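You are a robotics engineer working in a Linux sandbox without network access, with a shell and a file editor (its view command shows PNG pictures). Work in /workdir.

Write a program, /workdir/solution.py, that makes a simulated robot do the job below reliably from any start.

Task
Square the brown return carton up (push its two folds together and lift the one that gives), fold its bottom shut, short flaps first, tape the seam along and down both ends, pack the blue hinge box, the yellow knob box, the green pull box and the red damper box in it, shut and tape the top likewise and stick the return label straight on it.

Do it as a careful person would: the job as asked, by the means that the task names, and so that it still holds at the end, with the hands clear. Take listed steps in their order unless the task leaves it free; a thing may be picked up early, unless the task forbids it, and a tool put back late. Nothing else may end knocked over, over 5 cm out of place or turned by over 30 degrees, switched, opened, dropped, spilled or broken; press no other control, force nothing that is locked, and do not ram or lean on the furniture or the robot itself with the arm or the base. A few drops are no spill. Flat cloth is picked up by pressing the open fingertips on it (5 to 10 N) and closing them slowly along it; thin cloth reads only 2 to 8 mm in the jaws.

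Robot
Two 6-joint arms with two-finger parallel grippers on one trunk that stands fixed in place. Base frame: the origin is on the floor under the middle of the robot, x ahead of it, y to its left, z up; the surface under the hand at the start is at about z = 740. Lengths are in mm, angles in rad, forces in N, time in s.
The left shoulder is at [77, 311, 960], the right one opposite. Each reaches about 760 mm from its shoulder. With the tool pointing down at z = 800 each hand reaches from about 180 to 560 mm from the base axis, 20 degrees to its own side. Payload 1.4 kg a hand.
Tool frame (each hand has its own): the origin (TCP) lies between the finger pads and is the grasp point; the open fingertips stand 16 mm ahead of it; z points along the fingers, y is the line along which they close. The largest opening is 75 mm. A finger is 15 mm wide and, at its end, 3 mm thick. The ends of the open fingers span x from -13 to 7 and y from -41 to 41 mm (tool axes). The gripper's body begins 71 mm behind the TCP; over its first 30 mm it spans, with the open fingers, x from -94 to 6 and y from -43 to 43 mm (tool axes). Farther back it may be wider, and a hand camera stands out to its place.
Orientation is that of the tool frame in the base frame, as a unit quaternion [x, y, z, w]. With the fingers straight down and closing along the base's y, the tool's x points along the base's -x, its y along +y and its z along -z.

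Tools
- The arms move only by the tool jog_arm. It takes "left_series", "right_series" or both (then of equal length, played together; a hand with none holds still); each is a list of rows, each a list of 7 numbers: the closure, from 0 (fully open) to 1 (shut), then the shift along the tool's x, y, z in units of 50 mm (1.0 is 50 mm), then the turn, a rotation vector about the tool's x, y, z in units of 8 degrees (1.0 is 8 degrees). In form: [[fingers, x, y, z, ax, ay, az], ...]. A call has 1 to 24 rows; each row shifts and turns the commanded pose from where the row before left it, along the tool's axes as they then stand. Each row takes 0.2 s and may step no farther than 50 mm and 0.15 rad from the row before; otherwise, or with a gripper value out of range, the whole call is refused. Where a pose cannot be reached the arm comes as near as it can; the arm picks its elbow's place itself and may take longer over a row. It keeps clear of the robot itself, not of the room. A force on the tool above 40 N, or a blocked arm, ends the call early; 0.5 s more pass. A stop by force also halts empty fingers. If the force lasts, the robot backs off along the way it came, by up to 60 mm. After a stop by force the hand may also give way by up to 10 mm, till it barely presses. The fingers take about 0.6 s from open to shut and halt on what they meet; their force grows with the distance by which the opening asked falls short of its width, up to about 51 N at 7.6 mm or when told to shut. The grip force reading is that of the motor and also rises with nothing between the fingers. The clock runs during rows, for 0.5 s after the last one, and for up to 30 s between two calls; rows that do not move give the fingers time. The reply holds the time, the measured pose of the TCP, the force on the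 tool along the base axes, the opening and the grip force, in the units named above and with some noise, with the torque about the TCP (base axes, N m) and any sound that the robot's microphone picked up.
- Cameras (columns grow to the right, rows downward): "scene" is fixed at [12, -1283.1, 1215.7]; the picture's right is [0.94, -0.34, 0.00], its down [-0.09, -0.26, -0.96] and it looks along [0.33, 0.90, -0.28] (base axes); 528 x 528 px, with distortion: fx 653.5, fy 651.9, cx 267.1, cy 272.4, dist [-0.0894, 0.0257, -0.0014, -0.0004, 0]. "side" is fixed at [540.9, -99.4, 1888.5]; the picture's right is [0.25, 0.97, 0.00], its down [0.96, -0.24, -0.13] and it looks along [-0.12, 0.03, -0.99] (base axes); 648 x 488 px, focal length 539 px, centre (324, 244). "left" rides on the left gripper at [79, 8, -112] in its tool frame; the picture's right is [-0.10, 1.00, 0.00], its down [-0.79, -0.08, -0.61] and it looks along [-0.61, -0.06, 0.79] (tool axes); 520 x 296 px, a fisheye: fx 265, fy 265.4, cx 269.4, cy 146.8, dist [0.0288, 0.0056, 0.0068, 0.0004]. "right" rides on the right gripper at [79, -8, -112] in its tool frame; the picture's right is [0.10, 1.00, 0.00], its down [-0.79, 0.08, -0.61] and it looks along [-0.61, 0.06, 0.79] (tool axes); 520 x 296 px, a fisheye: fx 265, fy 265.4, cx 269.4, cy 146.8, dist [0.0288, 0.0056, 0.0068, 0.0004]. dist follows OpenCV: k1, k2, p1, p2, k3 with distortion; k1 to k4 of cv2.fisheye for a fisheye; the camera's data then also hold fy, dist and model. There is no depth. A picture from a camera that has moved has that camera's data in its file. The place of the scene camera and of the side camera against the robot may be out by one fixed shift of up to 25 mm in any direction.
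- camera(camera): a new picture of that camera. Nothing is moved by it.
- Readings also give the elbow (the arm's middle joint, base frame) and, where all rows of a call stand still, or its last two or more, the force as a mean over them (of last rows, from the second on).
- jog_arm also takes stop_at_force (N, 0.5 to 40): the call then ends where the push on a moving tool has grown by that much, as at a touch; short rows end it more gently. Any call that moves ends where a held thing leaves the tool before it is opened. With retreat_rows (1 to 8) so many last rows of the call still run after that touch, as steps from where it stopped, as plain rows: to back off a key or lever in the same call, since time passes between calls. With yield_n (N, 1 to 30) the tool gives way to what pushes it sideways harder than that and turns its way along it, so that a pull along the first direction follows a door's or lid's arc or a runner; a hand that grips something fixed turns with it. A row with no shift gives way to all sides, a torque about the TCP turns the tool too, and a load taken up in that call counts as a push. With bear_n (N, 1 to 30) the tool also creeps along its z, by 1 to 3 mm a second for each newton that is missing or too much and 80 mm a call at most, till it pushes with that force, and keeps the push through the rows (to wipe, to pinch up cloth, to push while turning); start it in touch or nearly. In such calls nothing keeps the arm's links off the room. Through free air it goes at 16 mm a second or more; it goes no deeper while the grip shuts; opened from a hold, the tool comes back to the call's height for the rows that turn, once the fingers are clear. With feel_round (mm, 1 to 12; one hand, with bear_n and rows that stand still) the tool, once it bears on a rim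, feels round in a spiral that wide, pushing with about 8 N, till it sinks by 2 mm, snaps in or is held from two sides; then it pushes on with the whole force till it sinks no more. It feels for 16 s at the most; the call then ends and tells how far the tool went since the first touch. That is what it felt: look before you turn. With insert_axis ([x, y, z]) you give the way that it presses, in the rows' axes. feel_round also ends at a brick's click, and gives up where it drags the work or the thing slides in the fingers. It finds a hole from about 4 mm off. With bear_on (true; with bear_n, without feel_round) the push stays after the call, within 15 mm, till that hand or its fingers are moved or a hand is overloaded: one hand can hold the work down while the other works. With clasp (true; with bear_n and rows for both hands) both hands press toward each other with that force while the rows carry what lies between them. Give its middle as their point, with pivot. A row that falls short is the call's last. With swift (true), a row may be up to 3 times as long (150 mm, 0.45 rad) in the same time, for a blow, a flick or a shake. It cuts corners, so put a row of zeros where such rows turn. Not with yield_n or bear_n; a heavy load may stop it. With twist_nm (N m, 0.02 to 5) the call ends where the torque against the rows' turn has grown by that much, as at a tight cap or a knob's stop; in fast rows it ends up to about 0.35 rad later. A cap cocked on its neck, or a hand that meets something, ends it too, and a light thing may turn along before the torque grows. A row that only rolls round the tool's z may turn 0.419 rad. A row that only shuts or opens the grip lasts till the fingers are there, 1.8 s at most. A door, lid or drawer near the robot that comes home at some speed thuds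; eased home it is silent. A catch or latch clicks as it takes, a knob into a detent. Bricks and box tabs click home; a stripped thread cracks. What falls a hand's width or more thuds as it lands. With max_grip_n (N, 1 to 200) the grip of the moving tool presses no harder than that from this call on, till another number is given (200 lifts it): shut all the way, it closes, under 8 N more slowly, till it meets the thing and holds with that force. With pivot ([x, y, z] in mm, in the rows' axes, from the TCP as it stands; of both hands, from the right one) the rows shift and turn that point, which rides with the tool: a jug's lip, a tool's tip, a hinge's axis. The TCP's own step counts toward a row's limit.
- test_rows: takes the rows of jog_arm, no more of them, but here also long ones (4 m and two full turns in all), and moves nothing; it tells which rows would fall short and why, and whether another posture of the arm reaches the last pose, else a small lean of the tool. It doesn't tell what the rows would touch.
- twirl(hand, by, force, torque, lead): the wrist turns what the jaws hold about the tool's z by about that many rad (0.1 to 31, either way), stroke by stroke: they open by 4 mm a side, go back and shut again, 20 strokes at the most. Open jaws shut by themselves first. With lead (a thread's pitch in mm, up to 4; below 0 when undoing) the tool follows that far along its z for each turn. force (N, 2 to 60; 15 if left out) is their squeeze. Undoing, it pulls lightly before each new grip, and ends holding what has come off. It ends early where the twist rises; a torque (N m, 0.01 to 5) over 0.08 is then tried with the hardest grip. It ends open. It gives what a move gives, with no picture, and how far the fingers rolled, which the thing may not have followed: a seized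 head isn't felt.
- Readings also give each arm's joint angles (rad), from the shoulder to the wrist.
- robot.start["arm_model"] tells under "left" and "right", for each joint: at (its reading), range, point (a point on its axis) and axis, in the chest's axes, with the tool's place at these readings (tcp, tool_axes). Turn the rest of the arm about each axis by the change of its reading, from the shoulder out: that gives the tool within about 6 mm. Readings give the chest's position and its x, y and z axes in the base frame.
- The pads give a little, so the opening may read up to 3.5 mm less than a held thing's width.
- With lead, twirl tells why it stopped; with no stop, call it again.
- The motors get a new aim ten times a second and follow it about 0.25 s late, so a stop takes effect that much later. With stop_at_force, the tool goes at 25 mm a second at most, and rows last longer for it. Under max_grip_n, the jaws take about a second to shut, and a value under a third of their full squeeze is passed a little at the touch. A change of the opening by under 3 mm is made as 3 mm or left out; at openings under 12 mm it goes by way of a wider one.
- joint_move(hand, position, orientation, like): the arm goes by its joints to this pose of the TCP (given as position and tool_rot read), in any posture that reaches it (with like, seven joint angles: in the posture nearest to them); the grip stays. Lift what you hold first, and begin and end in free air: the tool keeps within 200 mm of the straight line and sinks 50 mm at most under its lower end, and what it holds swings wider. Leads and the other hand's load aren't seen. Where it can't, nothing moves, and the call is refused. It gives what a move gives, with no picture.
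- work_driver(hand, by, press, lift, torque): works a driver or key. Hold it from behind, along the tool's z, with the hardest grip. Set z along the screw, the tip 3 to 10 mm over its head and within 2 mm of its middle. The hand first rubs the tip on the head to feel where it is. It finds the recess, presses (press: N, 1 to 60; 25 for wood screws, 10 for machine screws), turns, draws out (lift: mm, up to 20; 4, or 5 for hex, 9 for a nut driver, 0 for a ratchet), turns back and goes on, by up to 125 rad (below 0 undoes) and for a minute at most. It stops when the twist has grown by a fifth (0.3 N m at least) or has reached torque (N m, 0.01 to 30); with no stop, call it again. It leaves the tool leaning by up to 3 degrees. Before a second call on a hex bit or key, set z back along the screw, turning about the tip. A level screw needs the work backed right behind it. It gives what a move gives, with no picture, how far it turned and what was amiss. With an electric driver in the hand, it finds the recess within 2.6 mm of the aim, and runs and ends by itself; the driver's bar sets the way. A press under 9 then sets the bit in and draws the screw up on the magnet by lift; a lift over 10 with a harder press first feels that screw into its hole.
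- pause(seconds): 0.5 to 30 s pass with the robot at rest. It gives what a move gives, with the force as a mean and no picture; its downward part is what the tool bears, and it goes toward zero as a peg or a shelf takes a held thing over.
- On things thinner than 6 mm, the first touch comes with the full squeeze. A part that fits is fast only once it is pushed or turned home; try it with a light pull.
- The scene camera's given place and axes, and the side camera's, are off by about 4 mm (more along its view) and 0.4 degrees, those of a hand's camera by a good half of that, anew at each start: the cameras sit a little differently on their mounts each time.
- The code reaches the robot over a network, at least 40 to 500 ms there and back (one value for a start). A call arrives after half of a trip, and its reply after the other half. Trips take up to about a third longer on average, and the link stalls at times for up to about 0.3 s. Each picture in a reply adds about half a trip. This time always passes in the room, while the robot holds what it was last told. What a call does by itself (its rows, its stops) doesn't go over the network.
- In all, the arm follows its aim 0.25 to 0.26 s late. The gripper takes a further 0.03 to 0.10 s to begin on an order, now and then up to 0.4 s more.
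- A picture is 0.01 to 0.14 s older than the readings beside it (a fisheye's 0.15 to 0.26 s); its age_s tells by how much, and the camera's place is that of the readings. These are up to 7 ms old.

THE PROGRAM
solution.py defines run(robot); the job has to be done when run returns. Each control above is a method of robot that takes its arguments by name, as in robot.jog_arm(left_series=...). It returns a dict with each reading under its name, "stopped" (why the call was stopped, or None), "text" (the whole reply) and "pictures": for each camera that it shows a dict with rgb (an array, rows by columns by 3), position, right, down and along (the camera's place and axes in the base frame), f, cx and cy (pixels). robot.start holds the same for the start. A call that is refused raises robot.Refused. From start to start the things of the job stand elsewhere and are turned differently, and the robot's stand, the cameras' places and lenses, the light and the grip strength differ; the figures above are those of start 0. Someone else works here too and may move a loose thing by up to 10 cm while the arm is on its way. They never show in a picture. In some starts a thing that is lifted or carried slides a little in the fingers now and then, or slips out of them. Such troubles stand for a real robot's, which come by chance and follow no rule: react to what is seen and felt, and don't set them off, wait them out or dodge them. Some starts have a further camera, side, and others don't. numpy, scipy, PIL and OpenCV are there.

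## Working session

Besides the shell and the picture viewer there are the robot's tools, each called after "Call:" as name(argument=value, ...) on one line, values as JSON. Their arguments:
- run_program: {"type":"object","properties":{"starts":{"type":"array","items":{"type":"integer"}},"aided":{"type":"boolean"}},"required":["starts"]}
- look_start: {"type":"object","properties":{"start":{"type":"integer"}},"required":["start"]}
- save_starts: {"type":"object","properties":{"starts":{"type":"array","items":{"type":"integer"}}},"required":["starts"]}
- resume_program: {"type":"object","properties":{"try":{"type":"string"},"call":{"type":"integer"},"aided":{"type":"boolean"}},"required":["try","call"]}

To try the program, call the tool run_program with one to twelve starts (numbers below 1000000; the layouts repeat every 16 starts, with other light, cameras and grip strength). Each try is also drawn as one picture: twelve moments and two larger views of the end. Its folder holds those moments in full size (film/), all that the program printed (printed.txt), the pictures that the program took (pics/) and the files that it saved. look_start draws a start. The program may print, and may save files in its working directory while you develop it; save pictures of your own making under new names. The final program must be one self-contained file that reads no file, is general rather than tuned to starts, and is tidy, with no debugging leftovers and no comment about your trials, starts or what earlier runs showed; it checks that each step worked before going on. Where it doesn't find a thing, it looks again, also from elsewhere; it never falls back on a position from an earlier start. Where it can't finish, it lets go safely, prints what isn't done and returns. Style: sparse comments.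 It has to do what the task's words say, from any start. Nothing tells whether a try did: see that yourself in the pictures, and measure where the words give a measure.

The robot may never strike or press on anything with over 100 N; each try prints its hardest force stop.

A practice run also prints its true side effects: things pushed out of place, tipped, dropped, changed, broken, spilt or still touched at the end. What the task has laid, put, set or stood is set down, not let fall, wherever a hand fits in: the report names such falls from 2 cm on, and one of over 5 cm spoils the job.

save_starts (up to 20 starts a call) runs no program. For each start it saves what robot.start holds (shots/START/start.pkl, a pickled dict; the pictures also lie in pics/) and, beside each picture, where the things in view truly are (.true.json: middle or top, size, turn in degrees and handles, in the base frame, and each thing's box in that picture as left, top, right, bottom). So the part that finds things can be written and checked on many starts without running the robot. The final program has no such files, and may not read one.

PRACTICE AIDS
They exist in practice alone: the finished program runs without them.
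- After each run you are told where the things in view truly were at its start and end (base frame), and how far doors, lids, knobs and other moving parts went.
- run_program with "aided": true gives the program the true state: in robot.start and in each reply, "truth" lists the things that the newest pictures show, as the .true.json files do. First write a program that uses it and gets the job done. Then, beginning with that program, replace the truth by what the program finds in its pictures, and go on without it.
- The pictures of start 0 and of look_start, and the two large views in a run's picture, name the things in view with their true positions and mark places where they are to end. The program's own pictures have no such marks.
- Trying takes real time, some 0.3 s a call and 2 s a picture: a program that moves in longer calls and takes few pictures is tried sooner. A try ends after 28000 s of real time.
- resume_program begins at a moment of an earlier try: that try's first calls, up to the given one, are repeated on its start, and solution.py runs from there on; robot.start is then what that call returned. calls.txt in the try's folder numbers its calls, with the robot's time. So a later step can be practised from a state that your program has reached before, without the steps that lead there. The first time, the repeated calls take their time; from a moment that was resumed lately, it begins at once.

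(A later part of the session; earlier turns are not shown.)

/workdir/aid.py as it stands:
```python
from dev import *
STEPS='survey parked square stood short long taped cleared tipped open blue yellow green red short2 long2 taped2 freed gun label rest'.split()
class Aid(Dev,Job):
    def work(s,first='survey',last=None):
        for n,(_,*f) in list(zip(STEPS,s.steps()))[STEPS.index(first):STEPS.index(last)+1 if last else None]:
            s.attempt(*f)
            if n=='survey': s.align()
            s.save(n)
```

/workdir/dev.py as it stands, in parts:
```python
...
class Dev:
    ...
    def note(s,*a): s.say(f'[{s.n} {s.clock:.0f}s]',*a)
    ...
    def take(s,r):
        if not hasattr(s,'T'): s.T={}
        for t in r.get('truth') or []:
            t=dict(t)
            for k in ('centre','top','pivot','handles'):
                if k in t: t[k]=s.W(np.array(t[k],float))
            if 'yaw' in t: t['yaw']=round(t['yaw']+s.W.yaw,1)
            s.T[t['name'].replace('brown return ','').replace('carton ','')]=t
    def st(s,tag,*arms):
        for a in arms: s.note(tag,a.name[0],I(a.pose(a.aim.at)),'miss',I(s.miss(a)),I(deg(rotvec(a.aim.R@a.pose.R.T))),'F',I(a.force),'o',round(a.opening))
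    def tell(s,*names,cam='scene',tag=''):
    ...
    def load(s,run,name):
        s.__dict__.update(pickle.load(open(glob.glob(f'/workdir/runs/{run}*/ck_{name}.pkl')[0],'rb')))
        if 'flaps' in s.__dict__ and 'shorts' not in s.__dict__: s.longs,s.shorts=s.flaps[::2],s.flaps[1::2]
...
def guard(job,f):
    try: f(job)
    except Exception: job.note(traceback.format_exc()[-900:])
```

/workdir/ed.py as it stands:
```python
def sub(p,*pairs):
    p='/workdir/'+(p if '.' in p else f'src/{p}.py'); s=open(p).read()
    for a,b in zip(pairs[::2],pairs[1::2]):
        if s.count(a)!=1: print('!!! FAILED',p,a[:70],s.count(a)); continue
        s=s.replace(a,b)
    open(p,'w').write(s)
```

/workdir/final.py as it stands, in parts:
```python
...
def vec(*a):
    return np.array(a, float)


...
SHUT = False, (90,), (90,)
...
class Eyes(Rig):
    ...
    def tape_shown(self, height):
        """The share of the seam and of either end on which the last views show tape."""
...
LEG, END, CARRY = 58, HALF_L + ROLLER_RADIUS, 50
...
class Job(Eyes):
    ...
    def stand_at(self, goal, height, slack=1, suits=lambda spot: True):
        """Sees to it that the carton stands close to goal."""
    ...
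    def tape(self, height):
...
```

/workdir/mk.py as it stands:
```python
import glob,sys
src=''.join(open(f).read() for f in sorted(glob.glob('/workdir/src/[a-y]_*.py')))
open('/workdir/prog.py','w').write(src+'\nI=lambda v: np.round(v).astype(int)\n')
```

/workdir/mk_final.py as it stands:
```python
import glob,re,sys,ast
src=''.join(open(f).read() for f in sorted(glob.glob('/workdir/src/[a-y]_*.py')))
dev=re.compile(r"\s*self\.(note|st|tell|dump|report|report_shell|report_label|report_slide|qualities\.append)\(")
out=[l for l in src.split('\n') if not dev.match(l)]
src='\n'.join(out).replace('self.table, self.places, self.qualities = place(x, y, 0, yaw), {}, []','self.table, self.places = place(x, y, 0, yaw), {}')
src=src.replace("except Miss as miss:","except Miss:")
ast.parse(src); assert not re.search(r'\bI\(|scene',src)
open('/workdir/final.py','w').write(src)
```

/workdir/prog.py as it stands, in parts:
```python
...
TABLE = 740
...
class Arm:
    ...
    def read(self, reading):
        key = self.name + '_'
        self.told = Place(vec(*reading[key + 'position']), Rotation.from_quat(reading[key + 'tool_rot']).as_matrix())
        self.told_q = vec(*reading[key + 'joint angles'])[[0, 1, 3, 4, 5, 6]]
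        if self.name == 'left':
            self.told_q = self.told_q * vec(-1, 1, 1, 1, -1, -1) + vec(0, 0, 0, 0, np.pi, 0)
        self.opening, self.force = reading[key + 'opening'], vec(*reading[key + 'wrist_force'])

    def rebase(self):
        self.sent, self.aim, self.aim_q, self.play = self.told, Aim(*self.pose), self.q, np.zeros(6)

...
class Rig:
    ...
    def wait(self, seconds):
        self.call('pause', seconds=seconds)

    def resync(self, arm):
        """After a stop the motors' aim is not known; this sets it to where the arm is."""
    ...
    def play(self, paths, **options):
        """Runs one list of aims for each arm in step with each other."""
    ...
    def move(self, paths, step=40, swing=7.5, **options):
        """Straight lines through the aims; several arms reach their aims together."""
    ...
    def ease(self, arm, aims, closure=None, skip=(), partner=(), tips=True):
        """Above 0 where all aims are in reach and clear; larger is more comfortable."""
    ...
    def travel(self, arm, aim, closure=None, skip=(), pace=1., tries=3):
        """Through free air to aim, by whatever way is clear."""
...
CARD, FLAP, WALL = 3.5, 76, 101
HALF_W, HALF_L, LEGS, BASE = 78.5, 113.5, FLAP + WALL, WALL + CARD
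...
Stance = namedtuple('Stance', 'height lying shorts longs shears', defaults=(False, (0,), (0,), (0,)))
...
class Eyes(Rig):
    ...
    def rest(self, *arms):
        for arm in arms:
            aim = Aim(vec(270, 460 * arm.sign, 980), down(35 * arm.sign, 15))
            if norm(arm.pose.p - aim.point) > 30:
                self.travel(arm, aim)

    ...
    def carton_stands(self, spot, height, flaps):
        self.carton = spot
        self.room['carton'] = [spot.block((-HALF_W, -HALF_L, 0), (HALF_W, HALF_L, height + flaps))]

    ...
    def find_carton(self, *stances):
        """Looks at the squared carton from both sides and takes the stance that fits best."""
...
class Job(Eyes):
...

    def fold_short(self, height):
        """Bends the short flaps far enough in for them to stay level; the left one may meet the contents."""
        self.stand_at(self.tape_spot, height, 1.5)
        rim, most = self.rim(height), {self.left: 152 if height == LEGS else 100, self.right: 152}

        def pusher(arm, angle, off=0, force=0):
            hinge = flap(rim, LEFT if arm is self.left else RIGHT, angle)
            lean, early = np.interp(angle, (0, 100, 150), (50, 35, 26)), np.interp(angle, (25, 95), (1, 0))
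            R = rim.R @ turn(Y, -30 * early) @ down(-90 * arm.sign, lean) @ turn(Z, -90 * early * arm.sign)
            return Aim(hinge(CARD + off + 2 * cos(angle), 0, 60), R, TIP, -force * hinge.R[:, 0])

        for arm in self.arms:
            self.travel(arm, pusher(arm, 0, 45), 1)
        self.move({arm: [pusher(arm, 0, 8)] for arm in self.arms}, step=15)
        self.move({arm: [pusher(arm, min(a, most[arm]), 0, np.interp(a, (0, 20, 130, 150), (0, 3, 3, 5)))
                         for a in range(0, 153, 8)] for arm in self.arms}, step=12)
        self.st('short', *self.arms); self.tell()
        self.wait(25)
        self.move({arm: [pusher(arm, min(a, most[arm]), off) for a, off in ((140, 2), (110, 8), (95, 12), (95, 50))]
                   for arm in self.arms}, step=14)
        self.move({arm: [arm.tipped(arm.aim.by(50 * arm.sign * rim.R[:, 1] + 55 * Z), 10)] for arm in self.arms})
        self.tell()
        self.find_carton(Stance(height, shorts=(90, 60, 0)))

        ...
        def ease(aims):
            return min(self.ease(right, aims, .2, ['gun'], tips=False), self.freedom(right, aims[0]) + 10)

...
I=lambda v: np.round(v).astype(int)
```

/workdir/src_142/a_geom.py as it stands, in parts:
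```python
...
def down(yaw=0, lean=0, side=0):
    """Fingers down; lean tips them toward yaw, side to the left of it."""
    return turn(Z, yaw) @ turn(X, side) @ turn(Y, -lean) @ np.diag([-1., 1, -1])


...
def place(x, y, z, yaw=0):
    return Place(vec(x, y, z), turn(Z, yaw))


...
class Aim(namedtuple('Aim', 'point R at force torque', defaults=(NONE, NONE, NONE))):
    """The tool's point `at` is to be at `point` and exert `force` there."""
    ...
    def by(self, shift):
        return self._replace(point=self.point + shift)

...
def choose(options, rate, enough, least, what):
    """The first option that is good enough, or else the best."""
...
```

```bash
cd /workdir; tail -q -n 2 runs/15[567]*/log.txt | cut -c1-200
```

```text
[264 536s] 152 carton [ 495 -134  866] yaw -19 tilt 90 | lb 2 lw 63 rw 63
[264 536s] miss [  4 -27   3] [ 3 28 17] [ 0 -1  0] [-2  0  0]
[264 537s] 152 carton [ 498 -131  866] yaw -16 tilt 90 | bt 1 lb 2 lw 63 rw 63
[264 537s] miss [  6 -29   8] [ 2 27 14] [ 0 -1 -1] [-1  0  0]
[264 537s] 152 carton [382 -32 867] yaw -53 tilt 91 | bb -2 fb -4 ft 1 lb 4 lw 11 rb 2 rw 11
[264 537s] miss [-13  -5 -31] [ 4 25 15] [ 0  1 13] [-3 -1 -1]
```

```bash
cd /workdir && cp -r src src_143 && python3 - <<'E'
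from ed import sub
sub('h_job','''    def fold_short(self, height):
        """Bends the short flaps far enough in for them to stay level; the left one may meet the contents."""
''','''    def straighten(self):
        """Pinches the open carton's short flaps and twists them, so that it leans the other way for a while."""
        rim, shears = self.rim(LEGS), np.linspace(self.shear, 42, 12)

        def twist(arm, lean):
            aims = [Aim(rim(0, arm.sign * (HALF_L - CARD / 2), FLAP - 26), rim.R @ down(shear, lean)) for shear in shears]
            return [aims[0].by(65 * Z), *aims]

        def way(arm):
            return twist(arm, choose((15, 25, 5, 35), lambda lean: self.ease(arm, twist(arm, lean), .5, ['carton']),
                                     20, 0, 'to straighten the carton'))

        def close(closure):
            self.left.closure = self.right.closure = closure
            self.play({arm: [arm.aim] for arm in self.arms}, max_grip_n=200)

        ways = {arm: way(arm) for arm in self.arms}
        self.rest(self.right)
        for arm, aims in ways.items():
            self.travel(arm, aims[0], .5)
        self.move({arm: aims[1:2] for arm, aims in ways.items()}, step=12)
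        close(1)
        self.st('pinched', *self.arms); self.tell()
        self.move({arm: aims[2:] for arm, aims in ways.items()}, swing=3)
        self.st('twisted', *self.arms); self.tell()
        self.wait(20)
        self.move({arm: aims[:1:-1] for arm, aims in ways.items()}, swing=3)
        close(.5)
        self.move({arm: [aims[2].by(65 * Z)] for arm, aims in ways.items()}, step=12)
        self.tell()
        self.find_carton(Stance(LEGS))

    def fold_short(self, height):
        """Bends the short flaps far enough in for them to stay level; the left one may meet the contents."""
''')
E
python3 mk.py; grep -n "^def down" -A6 src/a_geom.py; cat > solution.py <<'E'
import sys; sys.path.insert(0,'/workdir')
from aid import *
def main(b):
    start=b.robot.start; b.load('144_start162','stood')
    for a in b.arms: a.read(start); a.closure=0; a.rebase(); a.adrift=True; b.resync(a)
    b.take(start); b.tell(); b.carton_stands(place(433,-84,TABLE,5),LEGS,FLAP+4); b.shear=-5
    b.straighten(); b.fold_short(LEGS)
def run(robot): guard(Aid(robot),main)
E
```

```text
72:def down(yaw=0, lean=0, side=0):
73-    """Fingers down; lean tips them toward yaw, side to the left of it."""
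74-    return turn(Z, yaw) @ turn(X, side) @ turn(Y, -lean) @ np.diag([-1., 1, -1])
75-
76-
77-class Place(namedtuple('Place', 'p R')):
78-    """A frame; calling it turns own coordinates into base coordinates."""
```

Call:
resume_program(try="143_start162", call=281, aided=true)

```text
start 162: the program ran to its end; ended at 679 s after 66 calls; force stops 0; side effects: none; picture: runs/158_start162/film.png
truly, at the start (base frame, mm): brown return carton middle [481.0, 154.0, 742.0], turned -81.0 degrees; blue hinge box middle [693.0, 468.0, 759.0], turned -124.0 degrees; brown return carton inside top [437.0, 148.0, 818.0], turned -81.0 degrees; yellow knob box middle [566.0, 566.0, 759.0], turned 174.0 degrees; green pull box middle [677.0, 343.0, 755.0], turned -7.0 degrees; red damper box middle [432.0, 487.0, 754.0], turned 161.0 degrees; return label middle [706.0, -369.0, 815.0], turned -103.0 degrees; brown return carton back bottom flap middle [416.0, -7.0, 751.0], turned to 0.0 degrees (shut 90.0, open 0.0); brown return carton right bottom flap middle [425.0, -41.0, 744.0], turned to -0.0 degrees (shut 90.0, open 0.0); brown return carton front bottom flap middle [393.0, 141.0, 742.0], turned to 0.0 degrees (shut 90.0, open 0.0); brown return carton left bottom flap middle [391.0, 176.0, 748.0], turned to 0.0 degrees (shut 90.0, open 0.0); brown return carton back wall middle [503.0, 6.0, 751.0], turned to 178.0 degrees (shut 90.0, open 0.0); brown return carton right wall middle [509.0, -29.0, 744.0], turned to 2.0 degrees (shut 90.0, open 0.0); brown return carton left wall middle [475.0, 189.0, 748.0], turned to 2.0 degrees (shut 90.0, open 0.0); brown return carton back top flap middle [591.0, 20.0, 751.0], turned to 0.0 degrees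 (shut 90.0, open 0.0); brown return carton right top flap middle [593.0, -16.0, 744.0], turned to -0.0 degrees (shut 90.0, open 0.0)
truly, at the end (base frame, mm): brown return carton middle [359.0, -92.0, 866.0], turned -85.0 degrees; blue hinge box middle [693.0, 468.0, 759.0], turned -124.0 degrees; brown return carton inside top [436.0, -86.0, 911.0], turned -85.0 degrees; yellow knob box middle [566.0, 566.0, 759.0], turned 174.0 degrees; green pull box middle [677.0, 343.0, 755.0], turned -7.0 degrees; red damper box middle [432.0, 487.0, 754.0], turned 161.0 degrees; return label middle [706.0, -369.0, 815.0], turned -103.0 degrees; brown return carton front bottom flap middle [359.0, -92.0, 955.0], turned to 0.2 degrees (shut 90.0, open 0.0); brown return carton right bottom flap middle [443.0, -161.0, 911.0], turned to 93.0 degrees (shut 90.0, open 0.0); brown return carton right wall middle [446.0, -199.0, 866.0], turned to 88.8 degrees (shut 90.0, open 0.0); brown return carton back bottom flap middle [512.0, -82.0, 955.0], turned to 1.4 degrees (shut 90.0, open 0.0); brown return carton left bottom flap middle [429.0, -14.0, 911.0], turned to 93.7 degrees (shut 90.0, open 0.0); brown return carton back wall middle [513.0, -82.0, 866.0], turned to 91.2 degrees (shut 90.0, open 0.0); brown return carton right top flap middle [445.0, -199.0, 782.0], turned to 0.0 degrees (shut 90.0, open 0.0); brown return carton front top flap middle [360.0, -92.0, 778.0], turned to 0.4 degrees (shut 90.0, open 0.0); brown return carton left wall middle [427.0, 24.0, 866.0], turned to 88.8 degrees (shut 90.0, open 0.0)
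truly, parts that move: brown return carton back bottom flap turns from 90 (shut) to 0 (open) degrees: 0 at the start, 0 to 1.4 on the way, 1.4 at the end; brown return carton right bottom flap turns from 90 (shut) to 0 (open) degrees: -0 at the start, -0.3 to 153 on the way, 93 at the end; brown return carton front bottom flap turns from 90 (shut) to 0 (open) degrees: 0 at the start, 0 to 0.2 on the way, 0.2 at the end; brown return carton left bottom flap turns from 90 (shut) to 0 (open) degrees: 0 at the start, -1.1 to 154 on the way, 93.7 at the end; brown return carton back wall turns from 90 (shut) to 0 (open) degrees: 178 at the start, 49.6 to 178 on the way, 91.2 at the end; brown return carton right wall turns from 90 (shut) to 0 (open) degrees: 2 at the start, 2 to 130.4 on the way, 88.8 at the end; brown return carton left wall turns from 90 (shut) to 0 (open) degrees: 2 at the start, 2 to 130.4 on the way, 88.8 at the end; brown return carton back top flap turns from 90 (shut) to 0 (open) degrees: 0 at the start, 0 to 0.4 on the way, 0.4 at the end
```

```bash
cd /workdir; cat runs/158*/log.txt | cut -c1-200
```

```text
[262 521s]  carton [355 -85 866] yaw -85 tilt 90 | bb 1 ft 1 lw 84 rw 84
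[267 533s] pinched l [422  26 962] miss [1 1 5] [0 0 0] F [ 2 -2  0] o 3
[267 533s] pinched r [ 443 -195  965] miss [0 0 2] [0 0 0] F [2 0 1] o 3
[268 533s]  carton [355 -85 867] yaw -85 tilt 90 | bb 1 ft 1 lw 84 rw 84
[269 538s] twisted l [420  26 966] miss [4 1 1] [0 0 1] F [ 0 -1 -1] o 3
[269 538s] twisted r [ 444 -195  967] miss [-1 -1  0] [0 0 1] F [-1  0 -2] o 3
[270 538s]  carton [ 376 -137  870] yaw -85 tilt 91 | bb 1 ft 1 lb -1 lw 130 rb 2 rw 130
[275 567s]  carton [353 -93 866] yaw -85 tilt 90 | bb 1 ft 1 lw 89 rw 89
[295 601s] shell [430 -85   5  -1   1   2   2   1] err [1 2 0 1 0 2 2 1] q77
[295 601s] off [-2.8 -0.2  0.2]
[300 617s] short l [420  -4 862] miss [ 3 -1 -1] [-1 -1  0] F [ 0 -6  5] o 0
[300 617s] short r [ 437 -164  864] miss [ 0 -1 -3] [0 0 0] F [1 7 6] o 0
[301 617s]  carton [354 -92 866] yaw -85 tilt 90 | bb 1 lb 154 lw 89 rb 153 rw 89
[305 647s]  carton [353 -91 866] yaw -85 tilt 90 | bb 1 lb 94 lw 89 rb 93 rw 89
[325 678s] shell [431 -86   5  -1   1  96   4  94] err [ 2 -1  0  0  0  2  3  1] q75
```

```bash
cd /workdir && cp final.py solution.py && grep -n "6\.5" src/*.py && grep -n "def straighten" -A48 src/h_job.py && grep -n "def fold_short" -A50 src/h_job.py
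```

```text
src/e_things.py:46:FLAT = np.vstack([solid((-111, -123, 4), (35, 123, 9.5)), solid((45, -126.5, 8), (261, 126.5, 12)),
src/e_things.py:47:                  solid((-111, -126.5, 0), (110, 126.5, 3.5)), solid((110, -123, 2), (261, 123, 7))])
src/h_job.py:241:        if self.shear < -6.5:
src/i_tape.py:269:            (-END, -LEG, 80, -90, 0), (-END, -LEG, 80, -90, 6.5), (-END, -17, 80, -90, 6.5), (-END, -6, 80, -90, 1),
305:    def straighten(self):
306-        """Pinches the open carton's short flaps and twists them, so that it leans the other way for a while."""
307-        rim, shears = self.rim(LEGS), np.linspace(self.shear, 42, 12)
308-
309-        def twist(arm, lean):
310-            aims = [Aim(rim(0, arm.sign * (HALF_L - CARD / 2), FLAP - 26), rim.R @ down(shear, lean)) for shear in shears]
311-            return [aims[0].by(65 * Z), *aims]
312-
313-        def way(arm):
314-            return twist(arm, choose((15, 25, 5, 35), lambda lean: self.ease(arm, twist(arm, lean), .5, ['carton']),
315-                                     20, 0, 'to straighten the carton'))
316-
317-        def close(closure):
318-            self.left.closure = self.right.closure = closure
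319-            self.play({arm: [arm.aim] for arm in self.arms}, max_grip_n=200)
320-
321-        ways = {arm: way(arm) for arm in self.arms}
322-        self.rest(self.right)
323-        for arm, aims in ways.items():
324-            self.travel(arm, aims[0], .5)
325-        self.move({arm: aims[1:2] for arm, aims in ways.items()}, step=12)
326-        close(1)
327-        self.st('pinched', *self.arms); self.tell()
328-        self.move({arm: aims[2:] for arm, aims in ways.items()}, swing=3)
329-        self.st('twisted', *self.arms); self.tell()
330-        self.wait(20)
331-        self.move({arm: aims[:1:-1] for arm, aims in ways.items()}, swing=3)
332-        close(.5)
333-        self.move({arm: [aims[2].by(65 * Z)] for arm, aims in ways.items()}, step=12)
334-        self.tell()
335-        self.find_carton(Stance(LEGS))
336-
337-    def fold_short(self, height):
338-        """Bends the short flaps far enough in for them to stay level; the left one may meet the contents."""
339-        self.stand_at(self.tape_spot, height, 1.5)
340-        rim, most = self.rim(height), {self.left: 152 if height == LEGS else 100, self.right: 152}
341-
342-        def pusher(arm, angle, off=0, force=0):
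343-            hinge = flap(rim, LEFT if arm is self.left else RIGHT, angle)
344-            lean, early = np.interp(angle, (0, 100, 150), (50, 35, 26)), np.interp(angle, (25, 95), (1, 0))
345-            R = rim.R @ turn(Y, -30 * early) @ down(-90 * arm.sign, lean) @ turn(Z, -90 * early * arm.sign)
346-            return Aim(hinge(CARD + off + 2 * cos(angle), 0, 60), R, TIP, -force * hinge.R[:, 0])
347-
348-        for arm in self.arms:
349-            self.travel(arm, pusher(arm, 0, 45), 1)
350-        self.move({arm: [pusher(arm, 0, 8)] for arm in self.arms}, step=15)
351-        self.move({arm: [pusher(arm, min(a, most[arm]), 0, np.interp(a, (0, 20, 130, 150), (0, 3, 3, 5)))
352-                         for a in range(0, 153, 8)] for arm in self.arms}, step=12)
353-        self.st('short', *self.arms); self.tell()
337:    def fold_short(self, height):
338-        """Bends the short flaps far enough in for them to stay level; the left one may meet the contents."""
339-        self.stand_at(self.tape_spot, height, 1.5)
340-        rim, most = self.rim(height), {self.left: 152 if height == LEGS else 100, self.right: 152}
341-
342-        def pusher(arm, angle, off=0, force=0):
343-            hinge = flap(rim, LEFT if arm is self.left else RIGHT, angle)
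344-            lean, early = np.interp(angle, (0, 100, 150), (50, 35, 26)), np.interp(angle, (25, 95), (1, 0))
345-            R = rim.R @ turn(Y, -30 * early) @ down(-90 * arm.sign, lean) @ turn(Z, -90 * early * arm.sign)
346-            return Aim(hinge(CARD + off + 2 * cos(angle), 0, 60), R, TIP, -force * hinge.R[:, 0])
347-
348-        for arm in self.arms:
349-            self.travel(arm, pusher(arm, 0, 45), 1)
350-        self.move({arm: [pusher(arm, 0, 8)] for arm in self.arms}, step=15)
351-        self.move({arm: [pusher(arm, min(a, most[arm]), 0, np.interp(a, (0, 20, 130, 150), (0, 3, 3, 5)))
352-                         for a in range(0, 153, 8)] for arm in self.arms}, step=12)
353-        self.st('short', *self.arms); self.tell()
354-        self.wait(25)
355-        self.move({arm: [pusher(arm, min(a, most[arm]), off) for a, off in ((140, 2), (110, 8), (95, 12), (95, 50))]
356-                   for arm in self.arms}, step=14)
357-        self.move({arm: [arm.tipped(arm.aim.by(50 * arm.sign * rim.R[:, 1] + 55 * Z), 10)] for arm in self.arms})
358-        self.tell()
359-        self.find_carton(Stance(height, shorts=(90, 60, 0)))
360-
361-    def long_pusher(self, arm, height, angle, y, off=0, force=0):
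362-        hinge = flap(self.rim(height), FAR if arm is self.left else NEAR, angle)
363-        R = self.carton.R @ turn(Y, -5 if arm is self.left else 0) @ down(-90 * arm.sign, 45)
364-        return Aim(hinge(CARD + off + 4 * cos(angle), y, 58), R, TIP, -force * hinge.R[:, 0])
365-
366-    def crease_long(self, height):
367-        """Folds the near flap and bends the far one in; each hand in turn keeps the carton in place."""
368-        left, right = self.arms
369-        rim = self.rim(height)
370-
371-        def pinch(angle, moment=0):
372-            hinge = flap(rim, FAR, angle)
373-            return Aim(hinge(CARD / 2, 78, 48), hinge.R @ down(-90, 55), torque=-moment * rim.R[:, 1])
374-
375-        # One finger holds the left short flap down, which a packed carton has no room to overbend.
376-        astride = Aim(rim(HALF_W - 12, 66, -1 - 7 * (height == BASE) - 4 * self.jams), rim.R @ down(-90, 50), vec(6, 0, 16))
377-        self.travel(left, left.tipped(astride.by(rim.R @ vec(7, 20, 100)), 12), .5)
378-        self.travel(right, self.long_pusher(right, height, 0, -45, 45), 1)
379-        self.go(left, astride.by(rim.R @ vec(7, 12, 40)), astride.by(7 * rim.R[:, 0]).push(-1.5 * Z), step=12)
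380-        left.closure = 1 - 26 / OPENING
381-        self.move({left: [astride.push(-1.5 * Z)], right: [self.long_pusher(right, height, 0, -45, 2)]}, step=10)
382-        self.follow({left: [astride] * 4})
383-        self.st('astride', *self.arms); self.tell()
384-        angles = range(0, 91, 5)
385-        force = {a: np.interp(a, (0, 10, 30, 60), (0, 7, 7, 5)) for a in angles}
386-        self.follow({left: [astride.push(-force[a] * cos(a) * rim.R[:, 0]) for a in angles],
387-                     right: [self.long_pusher(right, height, a, np.interp(a, (50, 90), (-45, -10)), 0, force[a]) for a in angles]},
```

```bash
cd /workdir && cat src/m_work.py && grep -n "def tape_shown" -A45 src/g_eyes.py
```

```text
    # the whole job

    def steps(self):
        """Each step's name, its work and, unless the work checks itself, a test of the result."""
        def closing(end, height):
            return [(f'fold the {end} short flaps', lambda: self.fold_short(height), lambda: self.shorts.min() > 35),
                    (f'fold the {end} long flaps', lambda: self.fold_long(height), lambda: self.longs.min() > 45),
                    (f'tape the {end}', lambda: self.tape(height),
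                     lambda: self.stance == Stance(height, *SHUT) and self.tape_shown(height) > .75)]

        return [('find the things', self.survey),
                ('lay the tape gun ready', self.park_gun),
                ('square the carton', lambda: self.handle(self.left, 'carton', self.square), lambda: self.stance and abs(self.shear) < 15),
                ('stand it bottom up', self.stand_bottom_up, lambda: not self.stance.lying),
                *closing('bottom', LEGS),
                ('lay the boxes ready', lambda: self.make_room(PACK_SPOT.block((-100, -130, 0), (100, 170, 1)), True)),
                ('tip the carton over', self.tip_over, lambda: self.stance.lying),
                ('stand it on its bottom', lambda: self.stand_up(BASE, PACK_SPOT), lambda: not self.stance.lying),
                *[(f'pack the {name} box', partial(self.pack, name)) for name in SLOTS],
                *closing('top', BASE),
                ('slide the carton aside', self.last_stand),
                ('put the tape gun back', self.return_gun, self.gun_is_back),
                ('stick the label on', self.stick_label),
                ('take the hands away', lambda: self.rest(*self.arms))]

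    def let_go(self):
        """Sets down what the hands hold and draws them clear."""
        for arm in self.arms:
            with suppress(Trouble):
                if arm.adrift:
                    arm.rebase()
                    self.resync(arm)
                if not arm.weight or arm.opening < 3:
                    arm.hold()
                    self.grip(arm, min(arm.closure, max(1 - (arm.opening + 15) / OPENING, 0)))
                ways = [arm.aim.push(NONE).back(back).by(up * Z) for back, up in ((50, 15), (25, 45), (0, 70))]
                self.go(arm, choose(ways, lambda aim: self.ease(arm, [aim], None, ['carton'], None), 10, -20, 'to draw back'), step=12)
        if self.right.weight:
            with suppress(Trouble):
                self.travel(self.left, ALOFT)
        for arm in self.arms:
            with suppress(Trouble):
                if arm.weight:
                    self.put_back()
        for arm in self.arms[::-1]:
            with suppress(Trouble):
                self.rest(arm)

    def attempt(self, work, done=None):
        for _ in range(4):
            reason = 'the result does not hold'
            try:
                work()
                if done is None:
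                    return
            except (Trouble, ValueError, IndexError) as trouble:
                self.note('TROUBLE', trouble, [f.name for f in __import__('traceback').extract_tb(trouble.__traceback__)][1:7])
                reason = trouble
                self.let_go()
                if self.stance:
                    self.find_carton(self.stance)
            if done and done():
                return
            self.note('AGAIN', reason)
        raise Trouble(reason)

    def work(self):
        steps = self.steps()
        for i, (_, *step) in enumerate(steps):
            try:
                self.attempt(*step)
            except Exception as trouble:
                print(f'Stopped: {trouble}. Not done: {", ".join(step[0] for step in steps[i:])}.')
                self.stance = None
                with suppress(Trouble):
                    if self.gun_home and norm(self.places['gun'].p - self.gun_home.p) > 20:
                        self.attempt(self.return_gun)
                self.let_go()
                return
        print('The carton is packed, taped and labelled.')


def run(robot):
    Job(robot).work()
293:    def tape_shown(self, height):
294-        """The share of the seam and of either end on which the last views show tape."""
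295-        top, shares = self.rim(height + CARD), []
296-        for normal, start, end in ((Z, -105 * Y, 105 * Y), *[(s * Y, vec(0, s * HALF_L, -10), vec(0, s * HALF_L, -36)) for s in (-1, 1)]):
297-            points = top(np.linspace(start, end, 20)[:, None] + np.outer((-58, -8, 8, 58), X))
298-            shown, covered = np.zeros((2, len(points)), bool)
299-            for view in self.views:
300-                tone, seen = view.sample(view.tone, view.project(points))
301-                orange, seen = tone @ (0, 1, 1), seen.all(1) & (unit(view.eye.p - points[:, 0]) @ top.R @ normal > .25)
302-                shown |= seen
303-                covered |= seen & (orange[:, 1:3].min(1) - orange[:, ::3].mean(1) > .14)
304-            shares.append((covered | ~shown).mean())
305-        self.note('tape', I(100 * vec(*shares)))
306-        return min(shares)
307-
308-    def check_under(self, view, block):
309-        """Checks in a view from above, with block masked, that the open carton stands where it was found."""
310-        old, angles = self.carton, np.c_[self.longs, self.shorts].ravel()
311-        view.hide([block])
312-        x, quality = fit([view], lambda x: shell(np.r_[x, self.shear, angles], BASE, False),
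313-                         [(*old(0, y, 0)[:2], old.yaw) for y in (0, -50, 50)], (30, 30, 9), ON_WOOD, creases=.6)
314-        off = np.r_[old.local(vec(*x[:2], TABLE))[:2], x[2] - old.yaw]
315-        self.note('under', I(off), round(quality, 2))
316-        if (quality < .3 or (np.abs(off) > (8, 32, 4)).any()) and self.doubts(old):
317-            raise Trouble('the carton has moved')
318-
319-    def box_inside(self, name, view):
320-        """Whether the box's colour shows in the carton; the brightest spots there count as white."""
321-        tone, seen = view.sample(view.tone, view.project(self.carton(np.stack(np.mgrid[-68:69, -104:105, 50:51], -1)[:, :, 0])))
322-        tone = tone[seen]
323-        area = LOOKS[name].likeness(tone - tone[tone[:, 0] >= np.percentile(tone[:, 0], 96)].mean(0)).sum()
324-        self.note('inside', name, round(area))
325-        return area > 230
326-
327-    def box_slide(self, name, held, view):
328-        """How far the box has slid lengthwise from held, its place in the hand, as its white face shows."""
329-        size, hand, view.free = BOXES[name], view.arm.pose, np.ones_like(view.free)
330-        face = plate(size * (-.44, -.44, .5), .88 * size * X, .88 * size * Y)[None]
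331-        x, quality = fit([view], lambda x: hand(held(Place(vec(x[0], x[3], x[1]), turn(Y, x[2]))(face))),
332-                         [(x, 0, 0, 0) for x in np.linspace(-.5, .5, 7) * size[0]], (12, 8, 12, 2), -LOOKS[name].contrast / 2)
333-        self.report_slide(name, held, view, x, quality)
334-        return x[0] if quality > .35 else 0
335-
336-    def find_label(self, views, spot, droop=0):
337-        """The label's place near spot, or None."""
338-        def label(x):
```

```bash
cd /workdir && sed -n 225,380p src/i_tape.py; sed -n 1,45p src/h_job.py; sed -n 228,304p src/h_job.py
```

```text
        goal = choose(spots, rate, 9, -np.inf, 'to tape')
        self.note('tape spot', I(goal.p), goal.yaw, round(rate(goal)), round(rate(self.carton, [0])))
        self.stand_at(goal, height, 1.3, lambda spot: rate(spot, [0]) > min(rate(goal), 9) - 4)

    def start_tape(self, height):
        """Takes the gun and holds the flaps shut."""
        left, right = self.arms
        self.stand_for_tape(height)
        rim = self.rim(height)

        def raise_gun():
            hub = self.take_gun(TAPING, 90)
            self.travel(right, TAPING.rolling(rim, -220, 200 - height, 70), pace=.7)
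            change = (hub ^ self.hub()).sum() / (hub.sum() + 1)
            self.note('hub', hub.sum(), round(change, 2))
            if change > .2:
                self.put_back()
                raise Miss('the gun slid in the fingers')

        self.handle(right, 'gun', raise_gun)

        def flatten(z, force=0):
            return Aim(rim(0, 10, z), rim.R @ down(-90, 45), vec(4, 0, 16), -force * Z)

        self.travel(left, flatten(80), .25)
        self.go(left, flatten(40), flatten(25, 8), step=8)
        left.closure = .5
        self.go(left, flatten(CARD, 14), flatten(CARD, 18), step=6)
        self.st('flattened', left); self.tell('red tape gun')
        if self.miss(left)[2] < -14:
            self.go(left, flatten(CARD), flatten(80), step=10)
            self.put_back()
            self.fold_long(height)
            raise Trouble('the flaps do not go down')
        self.carton_stands(self.carton, height, CARD)
        top = Place(rim(0, 0, CARD), rim.R)
        self.travel(right, TAPING.rolling(top, -END - 25, -LEG + 30, 80), pace=.7)
        return top

    def first_leg(self, top):
        """Rolls up the right end and hops round the corner in one stroke, since the arm is at its softest there."""
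        right, y = self.right, 23 - HALF_L
        self.roll(top, (-END - 25, -LEG + 30, 80, -90, 0), (-END - 10, -LEG, 80, -90, 0), (-END - 3, -LEG, 80, -90, 0))
        stroke = [TAPING.rolling(top, *row) for row in ramp(
            (-END, -LEG, 80, -90, 0), (-END, -LEG, 80, -90, 6.5), (-END, -17, 80, -90, 6.5), (-END, -6, 80, -90, 1),
            (-END, 18, 80, -90, 0), (y, 18, 78, 0, 0), (y, 12, 78, 0, 6), step=(12, 8.5, 3, 90, 2.2))]
        self.play({right: [aim.push(aim.force + right.pull) for aim in stroke]})
        self.note('stroke', len(stroke), I(top.local(right.pose(TAPING.roller)))); self.tell()
        if self.roll(top, (y, 12, 78, 0, 6), (y, 12, 78, 0, 9))[2] < -8:
            raise Trouble('the roller slipped off the corner')
        self.roll(top, (y, 12, 78, 0, 9), (-70, 12, 70, 0, 12))

    def tape_seam(self, top):
        left = self.left
        self.go(left, left.aim.push(NONE), left.aim.push(NONE).by(top.R @ vec(0, 60, 40)))
        self.travel(left, ALOFT, 1)
        self.roll(top, (-70, 12, 70, 0, 12), (20, 12, 55, 0, 11), (HALF_L - 8, 12, 30, 0, 10), (HALF_L - 5, 12, 28, 0, 0),
                  (END, 14, 20, 45, 0), (END + 5, 0, 15, 90, 0))

    def end_tape(self, top):
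        """Tapes down the left end while the left hand holds the carton, and cuts."""
        left, right = self.arms

        def way(steep):
            return [TAPING.rolling(top, END, z, steep) for z in (-20, -LEG)]

        def rate(hold):
            (a, r), (b, s) = left.told_body(hold.push(-11 * Z)), right.told_body(way(low)[0])
            return min(self.ease(left, [hold, hold.by(30 * Z)], 1, ['carton'], way(low)), (cdist(a, b) - r[:, None] - s).min() + 8)

        low = choose(range(0, 26, 5), lambda steep: self.ease(right, way(steep), skip=['carton']), 3, -8, 'to end the tape')
        self.roll(top, (END + 5, 0, 15, 90, 0), (END + 5, -20, low, 90, 0))
        holds = [Aim(top(x, y, 0), down(yaw, 32, -12), vec(3, 2, 16))
                 for x, y, yaw in ((18, 10, -20), (12, 20, -12), (18, 10, -5), (7, 30, -5), (18, -10, -20), (18, -10, -5))]
        hold = choose(holds, rate, 35, 10, 'to hold the carton')
        self.note('hold', top.local(hold.point), I(hold.R[:, 2] * 100))
        self.travel(left, hold.by(35 * Z))
        self.go(left, hold.by(3 * Z), step=12)
        self.follow({left: [hold.push(-force * Z) for force in (3, 7, 11, 11)]}, free=True)
        self.st('hold', left); self.tell('red tape gun'); self.call('camera', camera='scene')
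        self.roll(top, (END + 5, -20, low, 90, 0), (END, -20, low, 90, 1), (END, -22, low, 90, 7),
                  (END, -LEG, low, 90, 7), (END, -LEG, low, 90, 0), hold=hold.push(-11 * Z))
        self.st('hold', left); self.tell('red tape gun'); self.call('camera', camera='scene')
        self.go(left, hold, hold.by(35 * Z))
        self.travel(left, ALOFT)

    def cut_tape(self, top):
        self.go(self.right, TAPING.rolling(top, END + 6, -LEG, 30), TAPING.rolling(top, END + 25, -LEG + 10, 55),
                TAPING.rolling(top, END + 90, 30, 55), step=15, swing=5)

    def lay_gun_aside(self):
        if 'gun' in self.room:
            self.take_gun(TAPING, 90)
        self.lay_gun(TAPING, self.gun_park)

    def tape(self, height):
        top = self.start_tape(height)
        self.first_leg(top)
        self.tape_seam(top)
        self.end_tape(top)
        self.cut_tape(top)
        self.handle(self.right, 'gun', self.lay_gun_aside)
        self.find_carton(Stance(height, *SHUT))

    def return_gun(self):
        if (distance(self.gun_home(GUN_BALLS[:, :3]), self.room['carton'][0]) - GUN_BALLS[:, 3]).min() < 0:
            raise Trouble('the carton stands in the gun\'s place')
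        self.move_gun(self.gun_home)

    def gun_is_back(self):
        gun, home = self.find('gun', self.right), self.gun_home
        return norm(gun.p - home.p) < 22 and np.diag(home.R.T @ gun.R).min() > cos(15)

# ---------------------------------------------------------------- the job

LOW_TIP, PIN_TIP = vec(0, -39, 16), vec(0, -3, 15)
# Where each box goes in the carton, and by what angle the hand leans in to clear the wall there.
SLOTS = {'blue': (33, 12, 9, 10), 'yellow': (34, 12, 47, 10), 'green': (-31, 12, 7, -6), 'red': (-31, 12, 37, -6)}
LEG, END, CARRY = 58, HALF_L + ROLLER_RADIUS, 50
ALOFT = Aim(vec(330, 560, 1150), down(35, 50))
TAPE_SPOTS = [place(433, y, TABLE, yaw) for y, yaw in ((-85, 5), (-75, 6), (-65, 7), (-55, 7.5))]
PACK_SPOT = place(412, 30, TABLE, 7)


class Job(Eyes):
    stance = gun_home = None
    packed, labelled, pin_height, jams = frozenset(), False, 5, 0

    def press(self, arm, aim, force):
        """Comes down on aim and tells the height at which it bears."""
        self.go(arm, aim, aim.push(-force * Z), step=4)
        return arm.pose(aim.at)[2]

    # laying the flat carton ready

    def flat_room(self, poses, *skip, beside=0):
        """The room round the flat carton at each x, y and yaw of its middle, with some more beside its left fold."""
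        face = vec(*product(np.linspace(-186 - beside, 186, 13), np.linspace(-127, 127, 8), [6]))
        points = np.array([place(x, y, TABLE, yaw)(face) for x, y, yaw in poses])
        return np.min([distance(points, block).min(1) for block in self.blocks('carton', *skip)]
                      + [self.inside_table(points.mean(1)) - 80], 0)

    def flat_merit(self, pose, *skip):
        """Above 0 where the carton can be squared; larger is better."""
        x, y, yaw = pose
        middle = place(x, y, TABLE, yaw)
        flat = Place(middle(-75, 0, 0), middle.R)
        merit = min(520 - x, y + 60, 150 - y, 2 * (15 - abs(yaw + 90)), self.flat_room(vec(pose), *skip, beside=50)[0] + 6,
                    self.inside_table(flat(0, -127, 0)) - 20)
        if merit < -15:
            return merit - 100
        return min(merit, self.ease(self.right, [self.lifter(flat, 0, 0).by(30 * flat.R[:, 0])], 0, ['carton', 'table', *skip]) + 5,
                   self.ease(self.left, [self.pin(flat, -142, 0), self.pin(flat, -119, 0, 25)], 1, ['carton', 'table', *skip]))

    def drag(self, start, end, gape):
        """Slides the flat carton with a fingertip of each hand pressed on it."""
        spots = [place(x, y, TABLE + 9, yaw) for x, y, yaw in ramp(start, start, end, step=(8, 8, 3))]

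            self.go(arm, arm.tipped(aims[-1].back(72).by(8 * Z), 22), step=14)
            self.carton_stands(spot, length, FLAP)
        except Miss:
            self.note('MISS carton')
            arm.laden = False
            self.grip(arm, .2)
            self.go(arm, arm.aim.back(70), step=14)
            self.carton_lies(place(*(arm.pose(TIP)[:2] + (length / 2, 0)), TABLE, self.carton.yaw), length)
            self.room['carton'].append(self.carton.block((-120, -130, 0), (120, 130, length + FLAP)))
        self.find_carton(*stances)

    def stand_bottom_up(self):
        """A carton that leans is first squared once more, or its flaps would jam."""
        if self.shear < -6.5:
            with suppress(Trouble):
                self.attempt(partial(self.handle, self.left, 'carton', self.square))
        self.stand_up(LEGS, self.tape_spot)

    def clamp(self, middle, spot, gap, force, load=NONE):
        """Aims for a fingertip of each hand on the carton's two short walls."""
        return {arm: Aim(middle + spot.R[:, 1] * arm.sign * (HALF_L + gap), down(np.clip(spot.yaw, -10, 10), 12, -50 * arm.sign),
                         vec(6, -3 * arm.sign, 15), load - spot.R[:, 1] * arm.sign * force) for arm in self.arms}

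    def carry(self, clamps, step):
        self.move({arm: [clamp[arm] for clamp in clamps] for arm in self.arms}, step=step)

    def close_in(self, middle, spot, force):
        for arm, aim in self.clamp(middle, spot, 35, 0).items():
            self.travel(arm, aim, 1)
        self.carry([self.clamp(middle, spot, 4, 0), self.clamp(middle, spot, 0, force)], 8)

    def tip_over(self):
        """Clamps the carton between two fingertips and lets it swing over its far edge, away from the robot."""
        self.find_carton(Stance(LEGS, *SHUT))
        spot = self.carton
        edge = choose(range(385, 300, -10), lambda x: distance(
            spot([(x - spot.p[0] + BASE + FLAP, y, 0) for y in (-HALF_L, HALF_L)]), self.room['card'][0]).min(),
            15, -np.inf, 'to tip the carton') - spot.p[0]

        def middle(x, tilt):
            return spot(x * X + turn(Y, tilt) @ vec(-HALF_W - 48, 0, 145))

        self.close_in(middle(HALF_W, 0), spot, 7)
        self.st('clamp', *self.arms)
        self.carry([self.clamp(middle(HALF_W, tilt), spot, 0, 7) for tilt in (2, 4, 7, 10, 14, 18, 22)]
                   + [self.clamp(middle(edge, 22), spot, 0, 7)], 14)
        self.carry([self.clamp(middle(edge, tilt), spot, 0, 7, -.8 * Z) for tilt in range(24, 91, 3)], 12)
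        self.carry([self.clamp(middle(edge, 90), spot, gap, 0) for gap in (0, 35)], 12)
        self.carton_lies(Place(spot(edge + (BASE + FLAP) / 2, 0, 0), spot.R), BASE)
        self.find_carton(Stance(BASE, True), Stance(LEGS, *SHUT))

    def shift(self, goal, height, tries):
        """Slides the standing carton between two fingertips."""
        start = self.carton
        z, squeeze, drag = (100, 5, .3) if height == LEGS else (82, 9 + 2 * tries, 1.3)
        self.close_in(start(0, 0, z), start, squeeze)
        spots = [place(x, y, TABLE, yaw) for x, y, yaw in ramp(*[(*s.p[:2], s.yaw) for s in (start, goal)], step=(10, 10, 1.5))]
        self.carry([self.clamp(spot(0, 0, z), spot, 0, squeeze, drag * unit(goal.p - start.p)) for spot in spots], 12)
        self.follow({arm: [aim] * 4 for arm, aim in self.clamp(goal(0, 0, z), goal, 0, squeeze).items()}, free=True, most=3)
        self.st('shifted', *self.arms)
        self.carry([self.clamp(goal(0, 0, z), goal, gap, 0) for gap in (0, 35)], 12)
        self.carton_stands(goal, height, 2 * self.room['carton'][0][1][2] - height)

    def stand_at(self, goal, height, slack=1, suits=lambda spot: True):
        """Sees to it that the carton stands close to goal."""
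        for tries in range(4):
            off = np.r_[goal.local(self.carton.p)[:2], self.carton.yaw - goal.yaw]
            self.note('off', off)
            if (np.abs(off) < slack * vec(12, 15, 2.5)).all() and suits(self.carton):
                break
            self.shift(goal, height, tries)
            self.find_carton(Stance(height, False, [self.shorts.mean()], [self.longs.mean()]))
        if norm(goal.p - self.carton.p) > 40:
            raise Trouble('the carton does not slide into place')

    # flaps
```

```bash
cd /workdir && python3 - <<'EOF'
from ed import sub
sub('g_eyes', "        self.note('tape', I(100 * vec(*shares)))\n        return min(shares)\n", "        self.note('tape', I(100 * vec(*shares)))\n        return shares\n")
sub('g_eyes', '"""The share of the seam and of either end on which the last views show tape."""', '"""The shares of the seam, the right end and the left end on which the last views show tape."""')
sub('m_work', """                    (f'tape the {end}', lambda: self.tape(height),
                     lambda: self.stance == Stance(height, *SHUT) and self.tape_shown(height) > .75)]
""", """                    (f'tape the {end}', lambda: self.tape(height), lambda: self.is_taped(height))]
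""")
sub('i_tape', """    def return_gun(self):
""", """    def is_taped(self, height):
        \"\"\"Where the tape has not taken on the right end, the next pass presses harder there.\"\"\"
        if self.stance != Stance(height, *SHUT):
            return False
        seam, right, left = (share > .75 for share in self.tape_shown(height))
        if not right:
            self.leg_force = min(self.leg_force + 2, 10)
        return seam and right and left

    def return_gun(self):
""")
sub('i_tape', "        right, y = self.right, 23 - HALF_L\n", "        right, y, force = self.right, 23 - HALF_L, self.leg_force\n")
sub('i_tape', "(-END, -LEG, 80, -90, 6.5), (-END, -17, 80, -90, 6.5)", "(-END, -LEG, 80, -90, force), (-END, -17, 80, -90, force)")
sub('h_job', "    packed, labelled, pin_height, jams = frozenset(), False, 5, 0\n", "    packed, labelled, pin_height, jams, leg_force = frozenset(), False, 5, 0, 6.5\n")
sub('h_job', """        self.stand_at(self.tape_spot, height, 1.5)
        rim, most""", """        self.stand_at(self.tape_spot, height, 1.5)
        if height == LEGS and self.shear < -3.5 and self.shorts.max() < 20:
            self.straighten()
        rim, most""")
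EOF
grep -n "tape_shown" src/*.py; python3 mk.py && python3 mk_final.py && python3 -m py_compile final.py && diff final_143.py final.py
```

```text
src/g_eyes.py:293:    def tape_shown(self, height):
src/i_tape.py:333:        seam, right, left = (share > .75 for share in self.tape_shown(height))
1214c1214
<         """The share of the seam and of either end on which the last views show tape."""
---
>         """The shares of the seam, the right end and the left end on which the last views show tape."""
1225c1225
<         return min(shares)
---
>         return shares
1276c1276
<     packed, labelled, pin_height, jams = frozenset(), False, 5, 0
---
>     packed, labelled, pin_height, jams, leg_force = frozenset(), False, 5, 0, 6.5
1555a1556,1584
>     def straighten(self):
>         """Pinches the open carton's short flaps and twists them, so that it leans the other way for a while."""
>         rim, shears = self.rim(LEGS), np.linspace(self.shear, 42, 12)
> 
>         def twist(arm, lean):
>             aims = [Aim(rim(0, arm.sign * (HALF_L - CARD / 2), FLAP - 26), rim.R @ down(shear, lean)) for shear in shears]
>             return [aims[0].by(65 * Z), *aims]
> 
>         def way(arm):
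>             return twist(arm, choose((15, 25, 5, 35), lambda lean: self.ease(arm, twist(arm, lean), .5, ['carton']),
>                                      20, 0, 'to straighten the carton'))
> 
>         def close(closure):
>             self.left.closure = self.right.closure = closure
>             self.play({arm: [arm.aim] for arm in self.arms}, max_grip_n=200)
> 
>         ways = {arm: way(arm) for arm in self.arms}
>         self.rest(self.right)
>         for arm, aims in ways.items():
>             self.travel(arm, aims[0], .5)
>         self.move({arm: aims[1:2] for arm, aims in ways.items()}, step=12)
>         close(1)
>         self.move({arm: aims[2:] for arm, aims in ways.items()}, swing=3)
>         self.wait(20)
>         self.move({arm: aims[:1:-1] for arm, aims in ways.items()}, swing=3)
>         close(.5)
>         self.move({arm: [aims[2].by(65 * Z)] for arm, aims in ways.items()}, step=12)
>         self.find_carton(Stance(LEGS))
> 
1558a1588,1589
>         if height == LEGS and self.shear < -3.5 and self.shorts.max() < 20:
>             self.straighten()
1888c1919
<         right, y = self.right, 23 - HALF_L
---
>         right, y, force = self.right, 23 - HALF_L, self.leg_force
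1891c1922
<             (-END, -LEG, 80, -90, 0), (-END, -LEG, 80, -90, 6.5), (-END, -17, 80, -90, 6.5), (-END, -6, 80, -90, 1),
---
>             (-END, -LEG, 80, -90, 0), (-END, -LEG, 80, -90, force), (-END, -17, 80, -90, force), (-END, -6, 80, -90, 1),
1946a1978,1986
>     def is_taped(self, height):
>         """Where the tape has not taken on the right end, the next pass presses harder there."""
>         if self.stance != Stance(height, *SHUT):
>             return False
>         seam, right, left = (share > .75 for share in self.tape_shown(height))
>         if not right:
>             self.leg_force = min(self.leg_force + 2, 10)
>         return seam and right and left
> 
2273,2274c2313
<                     (f'tape the {end}', lambda: self.tape(height),
<                      lambda: self.stance == Stance(height, *SHUT) and self.tape_shown(height) > .75)]
---
>                     (f'tape the {end}', lambda: self.tape(height), lambda: self.is_taped(height))]
```

```bash
cd /workdir && ls | head -100; grep -h "shear" -r tries/*/printed.txt 2>/dev/null | head -3; ls -d */ | head -30
```

```text
__pycache__
aid.py
bedpic.py
cal.py
cal2.py
cal3.py
cal4.py
crop.py
dev.py
dry.py
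ed.py
endsheet.py
exp_flip2.py
exp_long.py
exp_over.py
exp_square.py
exp_stand.py
exp_tape1.py
exp_tape2.py
final.py
final_114.py
final_122.py
final_135.py
final_135_keep.py
final_143.py
flaplib.py
fliplib.py
fr.py
gunlib.py
la
lastpics.py
lay.py
lb
lg
lib.py
lib0.py
ll
mk.py
mk_final.py
mm
mock.py
ov.py
pics
prog.py
rangepics.py
runs
sheet.py
shots
sol_aid.py
solution.py
src
src_087
src_103
src_104
src_107
src_113
src_114
src_122
src_133
src_135
src_142
src_143
start0
stub_bed.py
stub_edge.py
stub_probe.py
sv.py
t.py
t10.py
t11.py
t12.py
t13.py
t14.py
t15.py
t16.py
t17.py
t18.py
t19.py
t2.py
t20.py
t21.py
t22.py
t23.py
t24.py
t25.py
t26.py
t27.py
t28.py
t29.py
t3.py
t30.py
t31.py
t32.py
t33.py
t34.py
t35.py
t36.py
t37.py
t38.py
__pycache__/
pics/
runs/
shots/
src/
src_087/
src_103/
src_104/
src_107/
src_113/
src_114/
src_122/
src_133/
src_135/
src_142/
src_143/
start0/
v/
```

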